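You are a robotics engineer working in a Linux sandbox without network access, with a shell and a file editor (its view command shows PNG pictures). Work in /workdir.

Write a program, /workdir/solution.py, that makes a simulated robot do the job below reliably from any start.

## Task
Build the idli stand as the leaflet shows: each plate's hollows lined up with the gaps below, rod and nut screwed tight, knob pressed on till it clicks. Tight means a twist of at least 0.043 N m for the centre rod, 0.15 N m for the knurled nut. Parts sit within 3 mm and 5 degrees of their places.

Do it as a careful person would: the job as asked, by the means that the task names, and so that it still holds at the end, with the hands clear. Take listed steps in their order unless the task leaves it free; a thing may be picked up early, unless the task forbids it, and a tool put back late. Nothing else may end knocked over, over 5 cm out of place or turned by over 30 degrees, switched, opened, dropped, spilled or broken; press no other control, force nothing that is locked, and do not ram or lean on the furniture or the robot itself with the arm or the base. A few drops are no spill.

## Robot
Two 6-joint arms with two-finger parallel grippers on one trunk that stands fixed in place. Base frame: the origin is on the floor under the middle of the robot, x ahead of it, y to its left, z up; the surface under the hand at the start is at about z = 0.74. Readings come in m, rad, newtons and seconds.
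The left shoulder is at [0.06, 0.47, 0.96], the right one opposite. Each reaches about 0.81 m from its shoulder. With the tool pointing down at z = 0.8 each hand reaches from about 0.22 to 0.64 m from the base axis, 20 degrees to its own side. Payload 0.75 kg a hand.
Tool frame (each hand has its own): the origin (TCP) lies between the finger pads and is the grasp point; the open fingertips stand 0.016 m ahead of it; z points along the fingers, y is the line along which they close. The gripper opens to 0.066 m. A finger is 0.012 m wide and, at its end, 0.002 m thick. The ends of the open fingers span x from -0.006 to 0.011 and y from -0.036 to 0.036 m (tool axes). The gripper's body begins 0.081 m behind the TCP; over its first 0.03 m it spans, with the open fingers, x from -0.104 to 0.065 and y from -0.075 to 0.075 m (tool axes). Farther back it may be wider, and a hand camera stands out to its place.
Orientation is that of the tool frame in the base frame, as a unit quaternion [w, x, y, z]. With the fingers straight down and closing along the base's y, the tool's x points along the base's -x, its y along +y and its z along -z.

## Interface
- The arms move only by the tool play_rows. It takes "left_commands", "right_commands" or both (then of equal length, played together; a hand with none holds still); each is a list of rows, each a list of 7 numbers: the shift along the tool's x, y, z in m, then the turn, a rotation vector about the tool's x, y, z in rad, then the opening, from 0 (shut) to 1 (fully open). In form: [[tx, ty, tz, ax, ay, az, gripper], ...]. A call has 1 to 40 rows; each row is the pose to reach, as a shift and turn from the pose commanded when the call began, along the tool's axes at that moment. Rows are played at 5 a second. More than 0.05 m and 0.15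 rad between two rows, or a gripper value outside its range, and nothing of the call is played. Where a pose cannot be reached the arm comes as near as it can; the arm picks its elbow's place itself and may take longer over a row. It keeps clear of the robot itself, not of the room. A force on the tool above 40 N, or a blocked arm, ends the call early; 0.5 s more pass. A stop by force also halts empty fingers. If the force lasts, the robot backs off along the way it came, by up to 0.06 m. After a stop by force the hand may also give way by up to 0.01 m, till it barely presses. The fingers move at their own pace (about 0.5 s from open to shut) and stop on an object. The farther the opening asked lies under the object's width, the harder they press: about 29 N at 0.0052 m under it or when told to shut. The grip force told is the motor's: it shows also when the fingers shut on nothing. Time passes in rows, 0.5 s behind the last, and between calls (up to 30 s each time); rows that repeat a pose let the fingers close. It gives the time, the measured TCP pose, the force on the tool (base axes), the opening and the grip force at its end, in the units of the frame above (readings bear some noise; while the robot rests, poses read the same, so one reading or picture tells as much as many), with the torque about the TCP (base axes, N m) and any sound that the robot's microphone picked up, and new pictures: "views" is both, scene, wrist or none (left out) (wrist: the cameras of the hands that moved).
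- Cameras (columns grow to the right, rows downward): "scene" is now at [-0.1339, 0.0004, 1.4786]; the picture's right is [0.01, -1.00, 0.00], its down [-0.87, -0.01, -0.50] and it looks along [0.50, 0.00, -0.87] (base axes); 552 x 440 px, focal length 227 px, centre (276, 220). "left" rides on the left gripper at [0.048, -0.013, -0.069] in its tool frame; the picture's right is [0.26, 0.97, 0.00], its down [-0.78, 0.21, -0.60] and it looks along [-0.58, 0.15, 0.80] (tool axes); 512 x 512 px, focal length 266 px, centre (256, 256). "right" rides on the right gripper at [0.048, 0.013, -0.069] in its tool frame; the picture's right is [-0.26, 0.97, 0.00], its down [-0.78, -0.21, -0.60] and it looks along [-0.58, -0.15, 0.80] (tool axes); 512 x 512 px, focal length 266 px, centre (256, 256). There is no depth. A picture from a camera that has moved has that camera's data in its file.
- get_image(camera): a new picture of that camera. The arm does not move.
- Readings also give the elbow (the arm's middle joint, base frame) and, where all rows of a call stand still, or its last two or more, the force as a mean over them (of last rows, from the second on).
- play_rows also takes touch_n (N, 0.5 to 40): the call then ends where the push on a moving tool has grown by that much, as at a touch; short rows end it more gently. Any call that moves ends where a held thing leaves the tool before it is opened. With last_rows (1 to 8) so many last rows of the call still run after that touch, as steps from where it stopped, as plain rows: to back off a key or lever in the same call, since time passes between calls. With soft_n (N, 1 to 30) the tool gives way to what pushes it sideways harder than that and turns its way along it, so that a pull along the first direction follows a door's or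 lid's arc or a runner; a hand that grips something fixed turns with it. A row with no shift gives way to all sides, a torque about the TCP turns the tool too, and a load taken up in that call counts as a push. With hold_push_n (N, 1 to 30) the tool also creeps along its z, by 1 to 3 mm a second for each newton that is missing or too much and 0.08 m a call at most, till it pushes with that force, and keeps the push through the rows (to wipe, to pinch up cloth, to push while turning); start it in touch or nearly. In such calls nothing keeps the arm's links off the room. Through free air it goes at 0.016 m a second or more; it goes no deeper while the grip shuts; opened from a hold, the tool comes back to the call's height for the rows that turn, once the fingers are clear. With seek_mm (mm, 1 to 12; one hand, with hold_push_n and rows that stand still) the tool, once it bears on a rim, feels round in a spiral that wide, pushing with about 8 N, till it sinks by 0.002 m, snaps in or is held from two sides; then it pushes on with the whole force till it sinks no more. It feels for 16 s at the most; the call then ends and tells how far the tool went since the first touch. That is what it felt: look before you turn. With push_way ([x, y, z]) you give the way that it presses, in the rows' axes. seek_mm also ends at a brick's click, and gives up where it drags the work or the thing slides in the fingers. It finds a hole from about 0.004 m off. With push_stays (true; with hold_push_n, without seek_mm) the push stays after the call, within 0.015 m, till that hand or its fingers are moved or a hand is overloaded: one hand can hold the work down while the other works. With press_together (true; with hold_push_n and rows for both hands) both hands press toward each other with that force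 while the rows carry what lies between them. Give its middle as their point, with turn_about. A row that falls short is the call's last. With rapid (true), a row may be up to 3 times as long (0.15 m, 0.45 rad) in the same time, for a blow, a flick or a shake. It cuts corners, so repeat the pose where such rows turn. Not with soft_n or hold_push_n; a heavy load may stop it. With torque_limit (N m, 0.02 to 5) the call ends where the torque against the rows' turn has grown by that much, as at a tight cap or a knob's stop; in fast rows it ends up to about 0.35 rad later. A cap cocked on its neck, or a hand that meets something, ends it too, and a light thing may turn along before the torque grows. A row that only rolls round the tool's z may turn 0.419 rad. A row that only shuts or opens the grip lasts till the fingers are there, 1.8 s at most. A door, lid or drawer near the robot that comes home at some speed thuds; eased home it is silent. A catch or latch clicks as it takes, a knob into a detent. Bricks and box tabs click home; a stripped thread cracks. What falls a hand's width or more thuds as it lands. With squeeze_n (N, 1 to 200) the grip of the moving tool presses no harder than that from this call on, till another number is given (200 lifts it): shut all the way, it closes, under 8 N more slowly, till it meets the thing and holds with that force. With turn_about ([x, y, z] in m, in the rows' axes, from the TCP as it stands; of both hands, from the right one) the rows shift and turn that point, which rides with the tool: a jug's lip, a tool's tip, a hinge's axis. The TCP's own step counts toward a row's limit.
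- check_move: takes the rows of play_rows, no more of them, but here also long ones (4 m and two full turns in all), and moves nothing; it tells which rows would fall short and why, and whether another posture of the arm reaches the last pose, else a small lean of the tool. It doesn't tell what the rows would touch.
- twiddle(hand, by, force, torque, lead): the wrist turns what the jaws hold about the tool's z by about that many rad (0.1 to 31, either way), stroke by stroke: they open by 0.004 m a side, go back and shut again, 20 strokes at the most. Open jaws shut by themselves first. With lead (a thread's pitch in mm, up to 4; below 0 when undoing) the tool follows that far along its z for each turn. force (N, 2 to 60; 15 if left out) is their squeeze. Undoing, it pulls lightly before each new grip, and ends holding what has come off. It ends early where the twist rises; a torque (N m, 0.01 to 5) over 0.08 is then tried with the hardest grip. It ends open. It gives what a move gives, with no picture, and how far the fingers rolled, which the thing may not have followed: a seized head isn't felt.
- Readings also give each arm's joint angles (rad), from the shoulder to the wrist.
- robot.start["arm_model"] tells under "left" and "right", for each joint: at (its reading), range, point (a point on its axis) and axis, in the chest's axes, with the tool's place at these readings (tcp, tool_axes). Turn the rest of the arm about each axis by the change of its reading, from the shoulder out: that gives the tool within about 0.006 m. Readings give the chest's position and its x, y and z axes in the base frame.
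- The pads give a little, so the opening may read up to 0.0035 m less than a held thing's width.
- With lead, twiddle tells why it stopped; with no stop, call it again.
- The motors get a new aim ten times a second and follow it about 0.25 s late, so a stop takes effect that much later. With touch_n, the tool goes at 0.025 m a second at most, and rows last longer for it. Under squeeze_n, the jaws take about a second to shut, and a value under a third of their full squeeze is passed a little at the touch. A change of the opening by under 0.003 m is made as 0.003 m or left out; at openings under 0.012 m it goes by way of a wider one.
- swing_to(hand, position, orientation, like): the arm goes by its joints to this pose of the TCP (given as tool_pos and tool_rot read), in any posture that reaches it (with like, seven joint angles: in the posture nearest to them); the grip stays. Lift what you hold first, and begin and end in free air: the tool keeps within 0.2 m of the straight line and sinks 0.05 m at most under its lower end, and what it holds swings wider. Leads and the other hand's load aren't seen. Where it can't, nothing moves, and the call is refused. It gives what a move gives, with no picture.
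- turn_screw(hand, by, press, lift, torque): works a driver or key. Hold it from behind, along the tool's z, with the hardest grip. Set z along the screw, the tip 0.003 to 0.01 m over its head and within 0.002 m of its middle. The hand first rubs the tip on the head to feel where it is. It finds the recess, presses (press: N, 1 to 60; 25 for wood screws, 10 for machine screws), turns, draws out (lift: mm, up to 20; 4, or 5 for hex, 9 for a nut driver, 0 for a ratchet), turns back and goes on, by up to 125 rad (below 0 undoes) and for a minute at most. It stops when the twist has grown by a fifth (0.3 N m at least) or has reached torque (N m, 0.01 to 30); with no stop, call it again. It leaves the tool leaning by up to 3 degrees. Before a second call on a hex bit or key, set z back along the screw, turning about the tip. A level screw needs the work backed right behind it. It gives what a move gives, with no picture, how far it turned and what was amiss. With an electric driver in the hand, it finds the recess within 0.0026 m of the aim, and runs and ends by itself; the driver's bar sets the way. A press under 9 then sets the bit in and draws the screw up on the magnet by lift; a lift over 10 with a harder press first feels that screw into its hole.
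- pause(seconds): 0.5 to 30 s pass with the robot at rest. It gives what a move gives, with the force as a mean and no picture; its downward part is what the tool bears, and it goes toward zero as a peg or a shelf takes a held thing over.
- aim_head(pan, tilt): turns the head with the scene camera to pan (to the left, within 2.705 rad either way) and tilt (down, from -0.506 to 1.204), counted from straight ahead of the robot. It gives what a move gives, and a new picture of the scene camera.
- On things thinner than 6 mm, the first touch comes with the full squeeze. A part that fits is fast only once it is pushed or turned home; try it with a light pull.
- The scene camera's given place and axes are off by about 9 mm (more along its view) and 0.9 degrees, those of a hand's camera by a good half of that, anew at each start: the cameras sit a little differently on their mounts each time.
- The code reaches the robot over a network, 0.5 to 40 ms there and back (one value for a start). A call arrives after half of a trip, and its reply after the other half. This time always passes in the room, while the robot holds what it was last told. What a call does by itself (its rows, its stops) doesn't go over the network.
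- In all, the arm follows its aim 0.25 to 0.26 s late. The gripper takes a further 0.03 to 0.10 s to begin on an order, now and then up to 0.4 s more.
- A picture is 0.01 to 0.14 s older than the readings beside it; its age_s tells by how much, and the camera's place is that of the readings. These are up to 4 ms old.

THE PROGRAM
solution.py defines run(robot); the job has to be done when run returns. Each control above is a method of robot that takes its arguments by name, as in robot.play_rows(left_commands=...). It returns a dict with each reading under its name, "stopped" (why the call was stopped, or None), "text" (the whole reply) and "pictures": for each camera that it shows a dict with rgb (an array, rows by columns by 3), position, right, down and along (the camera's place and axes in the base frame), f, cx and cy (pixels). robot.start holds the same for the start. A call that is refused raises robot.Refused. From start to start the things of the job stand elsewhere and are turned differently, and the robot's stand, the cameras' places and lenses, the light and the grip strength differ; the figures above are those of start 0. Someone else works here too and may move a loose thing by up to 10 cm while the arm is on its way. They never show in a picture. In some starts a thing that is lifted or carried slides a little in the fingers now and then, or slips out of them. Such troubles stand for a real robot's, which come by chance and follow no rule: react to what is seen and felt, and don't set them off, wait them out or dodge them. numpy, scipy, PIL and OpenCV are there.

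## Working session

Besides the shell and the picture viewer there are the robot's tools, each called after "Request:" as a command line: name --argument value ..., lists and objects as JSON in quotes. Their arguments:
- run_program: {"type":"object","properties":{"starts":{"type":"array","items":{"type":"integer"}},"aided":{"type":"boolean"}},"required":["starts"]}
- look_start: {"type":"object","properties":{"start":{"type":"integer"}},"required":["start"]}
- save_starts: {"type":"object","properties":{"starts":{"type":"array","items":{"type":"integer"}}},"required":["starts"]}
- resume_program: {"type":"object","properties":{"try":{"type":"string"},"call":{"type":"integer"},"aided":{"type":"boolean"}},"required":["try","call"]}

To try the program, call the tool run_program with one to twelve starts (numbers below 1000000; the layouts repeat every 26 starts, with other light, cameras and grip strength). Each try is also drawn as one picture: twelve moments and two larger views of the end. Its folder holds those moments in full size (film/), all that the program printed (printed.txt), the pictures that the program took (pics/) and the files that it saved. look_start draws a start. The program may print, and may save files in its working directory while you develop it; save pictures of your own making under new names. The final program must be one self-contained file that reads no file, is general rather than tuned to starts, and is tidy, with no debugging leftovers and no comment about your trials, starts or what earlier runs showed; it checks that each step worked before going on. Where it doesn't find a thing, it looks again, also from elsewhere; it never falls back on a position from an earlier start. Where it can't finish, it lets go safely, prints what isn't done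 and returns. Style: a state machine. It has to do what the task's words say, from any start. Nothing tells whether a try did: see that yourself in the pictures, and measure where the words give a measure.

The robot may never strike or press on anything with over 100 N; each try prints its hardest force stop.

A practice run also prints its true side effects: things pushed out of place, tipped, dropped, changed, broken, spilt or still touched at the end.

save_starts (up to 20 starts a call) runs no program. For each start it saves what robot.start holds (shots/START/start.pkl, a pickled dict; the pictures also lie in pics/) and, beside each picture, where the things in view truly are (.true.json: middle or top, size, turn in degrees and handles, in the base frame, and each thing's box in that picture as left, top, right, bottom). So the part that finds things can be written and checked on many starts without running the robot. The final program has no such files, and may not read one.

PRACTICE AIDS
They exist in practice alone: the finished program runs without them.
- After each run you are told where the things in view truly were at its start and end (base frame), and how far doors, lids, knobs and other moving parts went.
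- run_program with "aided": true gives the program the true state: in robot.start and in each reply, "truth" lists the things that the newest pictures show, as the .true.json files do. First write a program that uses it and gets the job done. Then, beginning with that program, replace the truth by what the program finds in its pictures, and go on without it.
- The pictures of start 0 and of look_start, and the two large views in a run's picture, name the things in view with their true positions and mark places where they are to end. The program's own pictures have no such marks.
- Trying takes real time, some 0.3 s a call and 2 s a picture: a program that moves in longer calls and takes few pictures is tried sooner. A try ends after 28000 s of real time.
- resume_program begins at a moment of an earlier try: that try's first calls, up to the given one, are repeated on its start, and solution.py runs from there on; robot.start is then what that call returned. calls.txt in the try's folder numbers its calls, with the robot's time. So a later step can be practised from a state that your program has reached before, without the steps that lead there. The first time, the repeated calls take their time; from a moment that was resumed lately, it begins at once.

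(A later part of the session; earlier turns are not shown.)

```bash
cd /workdir && cat src/60_job.py
```

```text
# ------------------------------------------------------------ state machine

LEAD = 1.25 * MM                             # of both threads
MOST_TROUBLES, MOST_DETOURS = 7, 16          # in a row, without any headway


class State(Enum):
    CALIBRATE = auto()
    SURVEY = auto()
    CHOOSE = auto()
    EXAMINE = auto()
    PICK = auto()
    SET_DOWN = auto()
    HANG_ROD = auto()
    PLANT_ROD = auto()
    THREAD = auto()
    INSPECT = auto()
    ALIGN = auto()
    SCREW = auto()
    TIGHTEN_ROD = auto()
    TIGHTEN_NUT = auto()
    PRESS = auto()
    RECOVER = auto()
    FINISH = auto()
    DONE = auto()


class Job:
    """The states; each does one step, checks it and names the next."""

    def __init__(self, robot):
        self.robot = robot
        self.arms = [Arm(robot, side) for side in SIDES]
        self.world = self.site = self.plan = self.hold = self.views = None
        self.working = None                  # the arm that is not parked
        self.witness = None                  # the arm that last saw the stand
        self.unchecked = None                # the part that was put on or turned since then
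        self.fast = []                       # the parts that have been screwed tight or pressed home
        self.troubles = self.detours = 0     # since the last headway

    def use(self, arm):
        """Park the other arm, so that only one is over the board."""
        if self.working not in (None, arm):
            travel(self.working, self.world, PARKED)
            arm.sync()
        self.working = arm
        return arm

    def nearest(self, place):
        return min(self.arms, key=lambda arm: flat(place - SHOULDER[arm.side]))

    def calibrate(self):
        """Find the board, and learn from pictures of it where the hands and their cameras truly are."""
        for arm in self.arms:
            arm.sync()
        for arm in self.arms:
            arm.follow(arm.joint_path(arm.aim, PARKED))
        for pan, tilt in GLANCES:
            picture = self.robot.aim_head(pan=pan, tilt=tilt)["pictures"]["scene"]
            board = find_board(View(picture, np.array(picture["position"]), camera_axes(picture)))
            if board is not None:
                break
        else:
            raise Trouble("the board is not to be seen")
        self.views = []
        for arm in self.arms:
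            for q in SURVEY + RANDOM.uniform(-0.05, 0.05, SURVEY.shape) * (self.troubles > 0):
                arm.follow(arm.joint_path(arm.aim, q))
                self.views.append(arm.look())
            arm.follow(arm.joint_path(arm.aim, PARKED))
        board, miss = calibrate(self.views, board)
        if miss > 1.0:
            raise Trouble("the pictures of the board don't agree")
        self.world = World(board)
        return State.SURVEY

    def tour(self):
        """Pictures of the whole table, each time from somewhat other places."""
        views = []
        for arm in sorted(self.arms, key=lambda arm: arm is not self.working):
            self.use(arm).opening = FULL_OPENING
            for q in SURVEY + RANDOM.uniform(-0.06, 0.06, SURVEY.shape):
                if route(arm, self.world, q):
                    travel(arm, self.world, q)
                    views.append(arm.look())
        return views

    def survey(self):
        """Find the fixtures and every part that is not yet built in."""
        world = self.world
        views, self.views = self.views or self.tour(), None
        for view in views:
            hide(view, world.built)
        wanted = ORDER[len(world.built):]
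        table = Map(world, views)
        known = [part for part in world.loose if part.kind in GREY]
        world.front, world.loose, world.posts = table.table_front(), [], world.posts[:0]
        for kind in (PLATE, FOOT, SOCKET, SLEEVE):
            world.loose += table.sightings(kind, 1 if kind is SOCKET else wanted.count(kind))
        world.posts = table.leaflet()
        if ROD in wanted:
            self.find_rod(table, views)
        greys = table.sightings(NUT, 6)
        world.loose += greys
        world.posts = np.vstack([world.posts, table.pegs()])
        for socket in [part for part in world.loose if part.kind is SOCKET]:
            world.loose.remove(socket)
            world.posts = np.vstack([world.posts, [*socket.pos[:2], SOCKET.radius, socket.pos[2] + SOCKET.above]])
        found = [part for part in known if any(flat(part.pos - guess.pos) < 8 * MM for guess in greys)]
        unknown = [guess for guess in greys if all(flat(part.pos - guess.pos) >= 8 * MM for part in found)]
        missing = [kind for kind in GREY if kind in wanted and all(part.kind is not kind for part in found)]
        found += self.tell_apart(unknown, missing)
        world.loose = [part for part in world.loose if part not in greys] + found
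        return State.CHOOSE

    def find_rod(self, table, views):
        """The rod stands in its socket; once it has left the fingers, it may stand in the foot or anywhere, or lie."""
        def standing(place):
            return search([Part(ROD, place)], views, [0.005, 0.005, 0, 0, 0, 0], 100)

        world = self.world
        rods = [standing(at_height(part.pos, BOARD_Z + ROD.rest)) for part in world.loose if part.kind is SOCKET]
        if not rods or rods[0].match < 3 * LEAST_MATCH:
            rods += [standing(seat([foot], ROD)[0].pos) for foot in world.built]
            rods += [standing(at_height(spot.pos, world.floor(spot.pos) + ROD.rest)) for spot in table.sightings(NUT, 6)]
            rods += [rod_fit(guesses, views) for guesses in [table.bars()] if guesses]
        rod = max(rods, key=lambda rod: rod.score, default=None)
        if rod and rod.match > 2 * LEAST_MATCH:
            planted = world.built and not rod.fallen and flat(rod.pos - world.built[0].pos) < 10 * MM
            (world.built if planted else world.loose).append(rod)

    def close_looks(self, place):
        """Two close pictures of a place, from different sides."""
        arm = self.use(self.nearest(place))
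        first = look_at(arm, self.world, place, 0.15)
        return [first, look_at(arm, self.world, place, 0.15, first)]

    def tell_apart(self, guesses, kinds):
        """Look closely at the small grey things, the likeliest first, till these kinds are among them."""
        fits, best = [], []
        for guess in sorted(guesses[:len(kinds)], key=lambda part: part.pos[1]) + guesses[len(kinds):]:
            if len(best) == len(kinds):
                break
            views = self.close_looks(guess.pos)
            fits.append({kind: locate(self.world, kind, guess.pos, views) for kind in kinds})
            choices = [[fit[kind] for fit, kind in zip(order, kinds) if fit and fit[kind].match > 2 * LEAST_MATCH]
                       for order in itertools.permutations(fits + [None] * (len(kinds) - 1), len(kinds))]
            best = max(choices, key=lambda parts: sum(part.score for part in parts))
        return best

    def choose(self):
        """Decide what comes next."""
        world, self.detours = self.world, self.detours + 1
        last = world.built[-1].kind if world.built else None
        if last in (ROD, NUT, KNOB) and last not in self.fast:
            return State.PRESS if last is KNOB else State.SCREW
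        if last is KNOB:
            return State.FINISH
        if last and abs(self.misturn()) > 2.0 * DEG:
            return State.ALIGN
        self.site = self.site or choose_site(self.arms, world)
        self.plan = clearing_plan(self.arms, world, self.site)
        if self.plan:
            return State.PICK
        kind = ORDER[len(world.built)]
        parts = [part for part in world.loose if part.kind is kind]
        if not parts:
            raise Trouble("no %s is to be seen" % kind.name)
        goal, rise = (self.site, 0.0) if kind is FOOT else seat(world.built, kind)
        self.plan = fetch_plan(self.arms, world, parts, goal, rise, self.site)
        if self.plan is None and not all(part.match for part in parts):
            return State.EXAMINE
        self.plan = self.plan or freeing_plan(self.arms, world, parts, self.site)
        if self.plan is None:
            raise Trouble("there is no way to bring the %s" % kind.name)
        return State.PICK

    def examine(self):
        """Look closely at the wanted parts; they may lie otherwise than it seemed from afar."""
        for part in self.world.loose:
            if part.kind is ORDER[len(self.world.built)] and not part.match:
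                self.sight(part, self.close_looks(at_height(part.pos, min(part.pos[2], BOARD_Z + 0.02))))
        return State.CHOOSE

    def see_stand(self, arm, view=None):
        """Take the stand's place and turn from its topmost wide part. A plate may also have turned on the rod."""
        world, wide = self.world, self.world.widest()
        seen = level_fit(wide, view or look_at(arm, world, wide.pos, 0.21))
        if seen.match < LEAST_MATCH:
            raise Trouble("the stand is not where it was")
        turn = wrap(seen.yaw - wide.yaw, wide.kind.period)
        unmoved = flat(seen.pos - wide.pos) < 6 * MM
        alone = wide.kind is PLATE and unmoved and (wide is self.unchecked or abs(turn) > 3 * DEG)
        for part in world.built:
            part.pos = at_height(seen.pos, part.pos[2])
            part.rot = rot_z(turn) @ part.rot if part is wide or not alone else part.rot
        self.witness, self.unchecked = arm, None
        return seen

    def sight(self, part, views):
        """Take the part's pose from these pictures; the newest has to show it. A socket shows best where its rod is."""
        socketed = part.kind is ROD and gaps(part.pos[None], self.world.posts)[0] < -10 * MM and not part.fallen
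        if socketed:
            views = views[:1]
            seen = locate(self.world, SOCKET, part.pos, views)
        else:
            seen = rod_fit([part], views) if part.kind is ROD else locate(self.world, part.kind, part.pos, views)
        part.match = rated(seen, views[-1:]).match
        if part.match >= LEAST_MATCH:
            part.pos, part.rot = (at_height(seen.pos, part.pos[2]), part.rot) if socketed else (seen.pos, seen.rot)
        elif len(views) > 1:
            self.sight(part, views[-1:])
        else:
            raise Trouble("the %s is not where it was" % part.kind.name)

    def replan(self):
        """The same move, with the grasp fitted to the part's newest pose; None if it doesn't do any more."""
        old, arm, world = self.plan, self.plan.arm, self.world
        options = grasps(arm, world, old.part)
        for option in options:
            option.cost += 0.7 * np.linalg.norm(vector_of(old.rot.T @ option.rot))
        plan = cheapest(world, options, old.goals, old.rise)
        if plan is not None:
            plan.final, self.plan = old.final, plan
        return plan

    def pick(self):
        """Look at the part from afar and from just over it, take it and lift it."""
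        world, part, arm = self.world, self.plan.part, self.use(self.plan.arm)
        if world.built and self.plan.final and self.witness is not arm:
            self.see_stand(arm)
        low = at_height(part.pos, min(part.pos[2], BOARD_Z + 0.02))
        views = [look_at(arm, world, low, {PLATE: 0.21, FOOT: 0.21, ROD: 0.26}.get(part.kind, 0.15))]
        for _ in range(4):
            self.sight(part, views)
            plan = self.replan()
            if plan is None:
                if len(views) > 1:
                    return State.CHOOSE
                views.append(look_at(arm, world, low, 0.17, views[0]))
                continue
            hover = plan.pos + (HOVER + 15 * MM * (part.kind is ROD)) * UP
            if np.linalg.norm(hover - arm.pos) < 15 * MM and np.linalg.norm(vector_of(arm.rot.T @ plan.rot)) < 0.3:
                break
            arm.opening = opening_for(part.kind) + 20 * MM
            go_to(arm, world, hover, plan.rot)
            views = views[:2] + [arm.look()]
        else:
            raise Trouble("the pose of the %s is unclear" % part.kind.name)
        hold = close_on(arm, part, plan.pos, plan.rot)
        tug(arm, part.kind)
        world.loose.remove(part)
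        self.hold, arm.heard = hold, ""
        arm.line(plan.pos + HOVER * UP, plan.rot, step=0.01)
        check_hold(arm, part.kind)
        return self.delivery()

    def delivery(self):
        """The state that takes the held part to its goal."""
        part = self.plan.part
        if not self.plan.final or part.kind is FOOT:
            return State.SET_DOWN
        return State.HANG_ROD if part.fallen else State.PLANT_ROD if part.kind is ROD else State.THREAD

    def bring(self, goals, rise):
        """Carry the held part to that far over the handiest of the goals, and see how it is held.

        Gives this goal and the picture.
        """
        arm, world, kind = self.plan.arm, self.world, self.hold.kind
        _, goal = placing(arm, world, self.hold, goals, rise, slack=2.5 * MM)
        if goal is None:
            raise Trouble("there is no way to place the %s" % kind.name)
        pos, rot = tool_for(self.hold, goal)
        pos = pos + rise * UP
        if kind is ROD and self.plan.final:
            shifts = between_legs(world.built[0], pos + rot @ arm.mount[0], goal.pos + (rise - 0.13) * UP)
            pos = next((pos + shift for shift in shifts if arm.joints_for(pos + 1.2 * shift, rot) is not None), pos)
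        go_to(arm, world, pos, rot, self.hold)
        check_hold(arm, kind)
        view = arm.look()
        self.hold = seen_hold(self.hold, view)
        return goal, view

    def set_down(self):
        """Put the held part on the board."""
        arm = self.plan.arm
        goal, _ = self.bring(self.plan.goals, HOVER)
        pos, rot = tool_for(self.hold, goal)
        arm.line(pos + 6 * MM * UP, rot, step=0.012)
        arm.settle(pos + 5 * MM * UP, rot, within=(2 * MM,) * 3)
        lower(arm, pos - 2 * MM * UP, rot, step=3 * MM)
        check_hold(arm, goal.kind)
        goal.pos = at_height(arm.point(self.hold.pos), goal.pos[2])
        self.hold = None
        (self.world.built if self.plan.final else self.world.loose).append(goal)
        let_go(arm)
        return State.INSPECT if self.plan.final else State.CHOOSE

    def hang_rod(self):
        """Loosen the grip on a rod that was taken up lying, till it has swung down."""
        arm, world, hold = self.plan.arm, self.world, hanging(self.hold)
        pos, rot = tool_for(hold, self.plan.goal)
        travel(arm, world, raised(arm, arm.aim, BOARD_Z + 0.2))
        go_to(arm, world, pos + HOVER * UP, rot, self.hold, hold)
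        for squeeze in (8, 4, 200):
            arm.grip(0, rows=10, squeeze_n=squeeze)
        check_hold(arm, ROD)
        self.hold = seen_hold(hold, arm.look(), swing=0.2)
        return State.PLANT_ROD

    def foot_hangs(self, arm, view):
        """Whether the picture shows the foot on the held rod's stud rather than on the board."""
        foot, rod = self.world.built[0], carried(self.hold, arm.pos, arm.rot)
        hide(view, [rod], 0)
        down, up = (search([Part(FOOT, pos, foot.rot)], [view], [0.006, 0.006, 0.001, 0.03, 0.03, 0.1], 1200)
                    for pos in (foot.pos, rod.pos - rod.axis * (ROD.below + FOOT.above)))
        return up.score > down.score and up.match > LEAST_MATCH

    def plant_rod(self):
        """Set the rod's stud into the foot; it has caught when the foot rises with it."""
        arm, world, foot = self.plan.arm, self.world, self.world.built[0]
        for aim in np.vstack([np.zeros(3), aims(4, 2 * MM)]):
            goal, view = self.bring(turned(seat(world.built, ROD)[0]), HOVER)
            if not self.foot_hangs(arm, view):
                self.see_stand(arm, view)
                goal.pos = at_height(foot.pos, goal.pos[2]) + aim
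                pos, rot = tool_for(self.hold, goal)
                arm.line(at_height(pos, arm.pos[2] - 3 * MM), rot, step=0.012)
                lower(arm, pos + 8 * MM * UP, rot, step=6 * MM)
                lower(arm, pos - 8 * MM * UP, rot, step=3 * MM)
                self.hold.pos -= self.hold.axis * (arm.pos[2] - pos[2])
                arm.line(arm.pos + 20 * MM * UP, rot, step=0.006)
                check_hold(arm, ROD)
                if not self.foot_hangs(arm, arm.look()):
                    continue
            pos, rot = tool_for(self.hold, goal)
            lower(arm, pos - 1 * MM * UP, rot, step=5 * MM)
            self.hold = None
            world.built.append(goal)
            let_go(arm)
            return State.SCREW
        raise Trouble("the rod doesn't catch in the foot")

    def thread(self):
        """Lower the held part over the rod's tip till it is felt to sit where it belongs."""
        arm, world, kind = self.plan.arm, self.world, self.hold.kind
        target, rise = seat(world.built, kind)
        for aim in aims(3, 2.5 * MM):
            goal, _ = self.bring(turned(target), rise + 25 * MM)
            pos, rot = tool_for(self.hold, goal)
            seated = slide_on(arm, pos + aim, rot, rise)
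            check_hold(arm, kind)
            if seated:
                self.hold, self.unchecked = None, goal
                world.built.append(goal)
                let_go(arm)
                return State.INSPECT
            arm.line(pos + (rise + 25 * MM) * UP, rot, step=0.008)
        raise Trouble("the %s doesn't go down the rod" % kind.name)

    def inspect(self):
        """Look at the stand; a part that has just been put on has to show on it."""
        world, arm = self.world, self.working
        view = look_at(arm, world, world.widest().pos, 0.21)
        if world.built[-1] is self.unchecked and not on_stand(self.unchecked, view):
            raise Trouble("the %s is not on the rod" % world.built.pop().kind.name)
        self.see_stand(arm, view)
        return State.CHOOSE

    def misturn(self):
        """How far the top plate has to turn to lie right, as long as it is free to."""
        built = self.world.built
        if built[-1].kind not in (PLATE, SLEEVE):
            return 0.0
        level = len(built) - 1 - (built[-1].kind is SLEEVE)
        return wrap(seat(built[:level], PLATE)[0].yaw - built[level].yaw, PLATE.period)

    def align(self):
        """Turn the top plate on the rod till its hollows lie over the gaps below."""
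        world, plate = self.world, self.world.widest()
        goal = Part(PLATE, plate.pos, rot_z(self.misturn()) @ plate.rot)
        plan = swinging_grasp(self.arms, world, plate, self.misturn() + np.array([-0.3, 0.3]))
        arm = self.use(plan.arm)
        if self.witness is not arm:
            self.see_stand(arm)
            return State.CHOOSE
        arm.opening = opening_for(PLATE) + 20 * MM
        go_to(arm, world, plan.pos + HOVER * UP, plan.rot)
        self.see_stand(arm, arm.look())
        pos, self.unchecked = plan.pos + plate.pos - goal.pos, plate
        hold = close_on(arm, plate, pos, plan.rot)
        arm.line(pos + 7 * MM * UP, plan.rot)
        seen = carried(seen_hold(hold, arm.look()), pos, plan.rot)      # the closing fingers may have spun it
        turn = rot_z(wrap(goal.yaw - seen.yaw, PLATE.period))
        pos, rot = plate.pos + turn @ (pos - plate.pos), turn @ plan.rot
        arm.line(pos + 5 * MM * UP, rot, step=0.01)
        lower(arm, pos - 2 * MM * UP, rot, step=3 * MM)
        plate.rot = goal.rot
        let_go(arm)
        return State.INSPECT

    def screw(self):
        """Run the rod or the nut down its thread, stroke by stroke."""
        world, part = self.world, self.world.built[-1]
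        arm = self.use(self.nearest(part.pos))
        if self.witness is not arm or part.kind is ROD:
            self.see_stand(arm)
        home = seat(world.built[:-1], part.kind)[0].pos[2] - THREAD_RUN
        pos, rot = from_above(arm, part)
        arm.opening = 2 * part.kind.radius + 10 * MM
        go_to(arm, world, at_height(pos, BOARD_Z + ROD_TOP + 28 * MM), rot)
        arm.line(pos + 3 * MM * UP, rot, step=0.008)
        if part.kind is NUT:
            arm.settle(pos, rot)
            arm.grip(0)
            if holds(arm, ROD):
                raise Trouble("the %s is not on the rod" % world.built.pop().kind.name)
        tight = False
        while part.pos[2] - home > LEAD / 10 and not tight:
            turn, tight = stroke(arm, part, min((part.pos[2] - home) / LEAD * 2 * np.pi, 2 * STROKE), FAST_STEP)
            part.pos[2] -= turn / (2 * np.pi) * LEAD
        if part.pos[2] - home > 2 * LEAD:
            raise Trouble("the %s jams before it is home" % part.kind.name)
        part.pos[2] = home
        return State.TIGHTEN_ROD if part.kind is ROD else State.TIGHTEN_NUT

    def tighten_rod(self):
        """Turn the rod by its collar till it is tight, and on to its stop, so that the nut can't drag it round later."""
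        world, rod, arm = self.world, self.world.built[-1], self.working
        let_go(arm)
        for _ in range(2):
            self.see_stand(arm)
            collar = Part(COLLAR, at_height(rod.pos, BOARD_Z + COLLAR_TOP - 3 * MM))
            plan = swinging_grasp([arm], world, collar, [-COLLAR_TURN])
            arm.opening = opening_for(COLLAR)
            go_to(arm, world, plan.pos + HOVER * UP, plan.rot)
            close_on(arm, collar, plan.pos, plan.rot)
            spare = COLLAR_TURN - swivel(arm, collar.pos, COLLAR_TURN, torque_limit=TIGHT[ROD] * TWIST_MARGIN)
            tight = spare > COLLAR_TURN / 2
            if tight:
                swivel(arm, collar.pos, spare)
                self.fast.append(ROD)
            let_go(arm)
            if tight:
                return State.INSPECT
        rod.pos[2] += LEAD
        raise Trouble("the rod doesn't get tight")

    def tighten_nut(self):
        """Turn the nut on slowly, till two strokes have ended at the twist that is asked for."""
        nut, arm = self.world.built[-1], self.working
        tight_strokes = 0
        for _ in range(5):
            tight_strokes += stroke(arm, nut, 39 * SLOW_STEP, SLOW_STEP)[1]
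            if tight_strokes == 2:
                self.fast.append(NUT)
                let_go(arm)
                return State.INSPECT
        nut.pos[2] += LEAD
        raise Trouble("the nut doesn't get tight")

    def press(self):
        """Push on the knob with the shut fingers, harder and harder till it is heard to snap home."""
        knob = self.world.built[-1]
        arm = self.use(self.nearest(knob.pos))
        if self.witness is not arm:
            self.see_stand(arm)
        rot = tool_rot(bearing(knob.pos - SHOULDER[arm.side]), 0.3)
        pos = knob.pos + KNOB.above * UP - rot @ FINGER_END
        arm.opening = 0
        go_to(arm, self.world, pos + 25 * MM * UP, rot)
        arm.line(pos + 6 * MM * UP, rot, step=0.008)
        arm.settle(pos + 4 * MM * UP, rot, within=(1 * MM,) * 3)
        if lower(arm, pos - 9 * MM * UP, rot):
            raise Trouble("the %s is not on the rod" % self.world.built.pop().kind.name)
        touching = arm.q.copy()
        for force in (12, 16, 20, 24, 28):
            arm.bear_down(force, touching)
            if "snap" in arm.heard + self.plan.arm.heard:
                self.fast.append(KNOB)
                let_go(arm)
                arm.opening = FULL_OPENING
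                return State.CHOOSE
        raise Trouble("the knob doesn't click")

    def recover(self):
        """Draw back and put down what is still in the fingers; else look for it on the rod, or at everything afresh."""
        arm, world, hold = self.working, self.world, self.hold
        self.witness = None
        if world is None:
            return State.CALIBRATE
        if self.plan:
            world.mishaps.append((self.plan.pos, self.plan.rot))
        part = hold and carried(hold, arm.pos, arm.rot)
        at_rod = hold and len(world.built) > 1 and flat(part.pos - world.built[0].pos) < 0.02
        if hold and holds(arm, hold.kind):
            rise = BOARD_Z + (ROD_TOP if at_rod else 0.03) + part.kind.rest + 15 * MM - part.pos[2]
            if rise > 0:
                arm.line(arm.pos + rise * UP, arm.rot, step=0.008)
            if part.kind not in (ROD, WASHER) or self.troubles > 4:      # these two are hard to take up from the board
                self.plan = way_down(world, self.plan, hold, self.site)
            return self.delivery()
        self.hold = None
        if at_rod:
            self.unchecked = seat(world.built, part.kind)[0]
            world.built.append(self.unchecked)
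        if arm is not None:
            let_go(arm)
        return State.INSPECT if at_rod else State.SURVEY

    def finish(self):
        """Put down what is still held, take the hands out of the way, and tell what is left undone."""
        built = self.world.built if self.world else []
        undone = [part.kind.name + " not made fast" for part in built
                  if part.kind in (ROD, NUT, KNOB) and part.kind not in self.fast]
        undone += [kind.name + " not put on" for kind in ORDER[len(built):]]
        if undone:
            print("Not done:", ", ".join(undone))
        arm = self.working
        if arm and not arm.opening:
            with contextlib.suppress(Trouble, self.robot.Refused):
                lower(arm, at_height(arm.pos, BOARD_Z + 0.015), arm.rot, step=6 * MM)
            with contextlib.suppress(Trouble, self.robot.Refused):
                let_go(arm)
        if arm:
            with contextlib.suppress(Trouble, self.robot.Refused):
                travel(arm, self.world, PARKED)
        return State.DONE

    def headway(self):
        return len(self.world.built) + len(self.fast) if self.world else 0

    def run(self, state=State.CALIBRATE):
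        while state is not State.DONE:
            before = self.headway()
            try:
                state = getattr(self, state.name.lower())()
            except (Trouble, self.robot.Refused) as trouble:
                print("%s: %s" % (state.name, trouble))
                self.troubles, state = self.troubles + 1, State.RECOVER
            if self.headway() > before:
                self.troubles = self.detours = 0
            grace = 2 * (self.hold is not None)      # to put down what is held
            if (self.troubles > MOST_TROUBLES + grace or self.detours > MOST_DETOURS + grace) and state is not State.DONE:
                state = State.FINISH


def run(robot):
    Job(robot).run()
```

```bash
cd /workdir && cat src/50_hands.py
```

```text
# ----------------------------------------------------------------- handling

TIGHT = {ROD: 0.043, NUT: 0.15}              # N m
TWIST_MARGIN = 1.45                          # the twist is read roughly, so this much more is asked for
BEARING = 5.5                                # N; this keeps the foot from turning along
FAST_STEP, SLOW_STEP = 0.4, 0.03             # rad a row; after a stop in fast rows the wrist swings back
STROKE = 2.7                                 # how far the wrist rolls to either side when screwing
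TOUCH = 5.5                                  # N; friction alone reads as less while an arm sinks
PAD_GIVE = 1.2 * MM                          # the opening reads this much less than a held part's width
FINGER_END = np.array([9, 0, 16]) * MM       # the corner of the shut fingers that presses


def load_of(hold):
    """Spheres that fill a held part, in the tool frame."""
    spheres = hold.spheres()
    return np.c_[hold.pos + spheres[:, :3] @ hold.rot.T, spheres[:, 3]]


def go_to(arm, world, pos, rot, *holds):
    goal = arm.joints_for(pos, rot)
    if goal is None:
        raise Trouble("a pose is out of reach")
    travel(arm, world, goal, [sphere for hold in holds for sphere in load_of(hold)])


def look_at(arm, world, target, distance, earlier=None):
    """A close picture of the target: from above, or from well aside of an earlier one."""
    def cost(choice):
        q, ray = choice
        aspect = angle_between(ray, -UP) if earlier is None else abs(angle_between(ray, target - earlier.pos) - 0.7)
        return 2 * aspect + 0.3 * np.abs(q - arm.aim).max() + 0.2 * abs(q[5])

    arm.opening = FULL_OPENING
    for farther in (0.0, 0.05, 0.1):
        for q, _ in sorted(viewpoints(arm, world, target, distance + farther), key=cost)[:8]:
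            if route(arm, world, q):
                travel(arm, world, q)
                return arm.look()
    raise Trouble("the %s arm finds no place to look from" % arm.side)


def holds(arm, kind, within=2.5 * MM):
    return abs(arm.gap + PAD_GIVE - 2 * kind.radius) < within


def check_hold(arm, kind, **within):
    if not holds(arm, kind, **within):
        raise Trouble("the %s is not in the fingers" % kind.name)


def close_on(arm, part, pos, rot):
    """Come down on the part with the fingers just wide enough, and shut them; gives the hold.

    A washer that is off its peg is pinched by the fingers' lowest corners, which first feel for the board.
    """
    arm.opening = opening_for(part.kind)
    flush = part.kind is WASHER and part.pos[2] < BOARD_Z + 3 * MM
    if flush:
        corner = [GRIP[0] - np.clip(rot[2, 0] * 20, -5, 5) * MM, 0, FINGER_END[2] - 1 * MM]
        pos = at_height(part.pos - rot @ corner, pos[2])
    arm.line(pos + 20 * MM * UP, rot, step=0.012)
    arm.settle(pos + 20 * MM * UP, rot, within=(1.5 * MM, 1.5 * MM, 2.5 * MM))
    arm.line(pos + 3 * MM * UP, rot, step=0.007)
    arm.settle(pos + (0.5 + 2.5 * flush) * MM * UP, rot)
    if flush:
        lower(arm, pos - 8 * MM * UP, rot)
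        arm.bear_down(1, arm.q)
    arm.grip(0)
    check_hold(arm, part.kind, within=1.7 * MM)
    return hold_of(part, arm.pos, arm.rot)


def tug(arm, kind):
    """Raise the part that the fingers have closed on just a little; it may be caught on something."""
    pos = arm.pos
    arm.line(pos + 20 * MM * UP, arm.rot, step=0.007, free=False)
    if arm.pos[2] - pos[2] < 5 * MM:
        raise Trouble("the %s doesn't come free" % kind.name)


def seen_hold(hold, view, swing=0.0):
    """The hold as this picture of the hand shows it. Now and then a part slides down or pivots between the pads."""
    views, grip = [hand_view(view)], GRIP - hold.pos
    slide, pivot = (30, 0.1) if hold.kind is ROD else (9, 0.3)
    doubt = np.array([0.5 * MM, 0.2 * MM, 0.5 * MM, 0.005, 0.03, 0.1 * (hold.kind.period > 0)])
    slid = [Part(hold.kind, GRIP - rot_y(angle) @ (grip + hold.axis * way * MM), rot_y(angle) @ hold.rot)
            for way in range(-3, slide + 1) for angle in np.linspace(-pivot, pivot, 21) * (1 + swing / pivot)]
    kept = polish(search([hold], views, doubt * [2, 1, 2, 1, 0.5, 4], 500), views, doubt, hold)
    found = polish(search(slid, views, doubt * [1, 1, 1, 1, 0.4, 3], 3000), views, doubt)
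    if found.score > kept.score + 15 and found.match > 3 * LEAST_MATCH:
        return found
    return kept if kept.match > LEAST_MATCH else hold


def on_stand(part, view):
    """Whether the picture bears out that the part is on the stand. The washer shows by hiding the sleeve under it."""
    if part.kind in (SLEEVE, WASHER):
        top = part.pos + part.kind.above * UP + np.vstack([ring(12) * 6 * MM, ring(8) * 4 * MM])
        return (sample(layers(view, "brass"), view.project(top))[:, 0].mean() > 0.15) == (part.kind is SLEEVE)
    return part.kind is not PLATE or level_fit(part, view).match > 0


def between_legs(foot, eye, collar):
    """The shifts of the hand that show the rod's collar against the felt, not against the foot, the least first."""
    behind = collar + (collar - eye) * (collar[2] - BOARD_Z) / (eye[2] - collar[2])
    spots = [foot.pos + 0.05 * heading(foot.yaw + a * DEG) for a in (60, 180, 300)]
    return sorted((at_height(spot - behind, 0) for spot in spots), key=flat)


def lower(arm, pos, rot, step=2 * MM):
    """Step down till the tool is at this height, steering it after each free step; False if something holds it up."""
    z = arm.pose_at(arm.aim)[0][2]
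    stalled = arm.pos[2] - z > 6 * MM
    while arm.pos[2] > pos[2] + 0.5 * MM:
        before, drop = arm.pos[2], np.clip(z - pos[2], 2 * MM, step)
        held_up = before - z > 12 * MM or (stalled and arm.push > TOUCH)
        if held_up or arm.joints_for(at_height(pos, z - drop), rot) is None:
            return False
        z -= drop
        arm.line(at_height(pos, z), rot, step=max(step / 2, 4 * MM), free=False)
        stalled = before - arm.pos[2] < drop / 2
        if not stalled and arm.push < TOUCH:
            arm.learn()
            z = arm.pos[2]
    return True


def work_down(arm, pos, rot, step):
    """Lower a part on the rod; where it sits up on an edge, stir it lightly in widening circles till it slips on."""
    for radius in np.array([1.0, 1.7, 2.5]) * MM:
        if lower(arm, pos, rot, step):
            return True
        centre = at_height(pos, max(arm.pose_at(arm.aim)[0][2], arm.pos[2] - 4 * MM))
        circle = np.vstack([ring(8) * radius * np.minimum(np.arange(1, 9) / 3, 1)[:, None], np.zeros(3)])
        path = [arm.joints_for(centre + offset, rot) for offset in circle]
        arm.follow([q for q in path if q is not None])
    return lower(arm, pos, rot, step)


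def slide_on(arm, pos, rot, rise):
    """Bring the held part over the rod's tip and down to its seat, rise lower; tells whether it got there."""
    for height, step in ((rise + 6 * MM, 5 * MM), (rise - 7 * MM, 3 * MM), (rise - 30 * MM, 6 * MM),
                         (14 * MM, 25 * MM), (3 * MM, 4 * MM)):
        if not work_down(arm, pos + max(height, 3 * MM) * UP, rot, step):
            break
    else:
        lower(arm, pos - 5 * MM * UP, rot, step=3 * MM)
    return -4 * MM < arm.pos[2] - pos[2] < min(10 * MM, rise - 5 * MM)


def aims(count, radius):
    """Offsets for one try after another: none at first, and then all round."""
    return np.vstack([np.zeros(3), ring(count) @ rot_z(RANDOM.uniform(0, 2 * np.pi)) * radius])


def let_go(arm):
    """Ease off, open the fingers and draw them clear."""
    arm.bear_down(0, arm.q)
    if not arm.opening:
        arm.grip(arm.gap + 16 * MM)
    back = unit(UP - arm.rot[:, 2]) if arm.rot[2, 2] > -0.9 else UP
    for way, distance in ((back, HOVER), (UP, HOVER), (UP, HOVER / 2)):
        path = arm.line_path(arm.aim, arm.pos + way * distance, arm.rot, step=0.012)
        if path:
            arm.follow(path)
            arm.learn()
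            return


def from_above(arm, part):
    """The pose in which a stroke on the rod or the nut begins."""
    rot = tool_rot(bearing(part.pos - SHOULDER[arm.side]), 0, -STROKE)
    return part.pos + UP * (GRIP[2] + (8 * MM if part.kind is ROD else 1.5 * MM)), rot


def stroke(arm, part, span, step):
    """Screw the part in by span, bearing down so that the foot stays; gives the turn, and whether it was too tight."""
    arm.settle(*from_above(arm, part))
    arm.grip(0)
    check_hold(arm, part.kind)
    start = arm.rolled
    arm.bear_down(BEARING, arm.q)
    tight = bool(arm.roll(span, step, torque_limit=TIGHT[part.kind] * TWIST_MARGIN)["stopped"])
    arm.bear_down(0, arm.q)
    turn = arm.rolled - start
    arm.grip(2 * part.kind.radius + 10 * MM)
    arm.roll(-turn)
    return turn, tight


def swivel(arm, centre, span, **options):
    """Swing the tool slowly round an upright axis, the way that screws in, bearing down; gives the turn."""
    start, turns = arm.rot, [rot_z(-angle) for angle in np.arange(1, span / SLOW_STEP) * SLOW_STEP]
    path = [arm.joints_for(centre + turn @ (arm.pos - centre), turn @ arm.rot) for turn in turns]
    arm.bear_down(BEARING, arm.q)
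    arm.follow(list(itertools.takewhile(lambda q: q is not None, path)), force=BEARING, **options)
    return vector_of(start @ arm.rot.T)[2]
```

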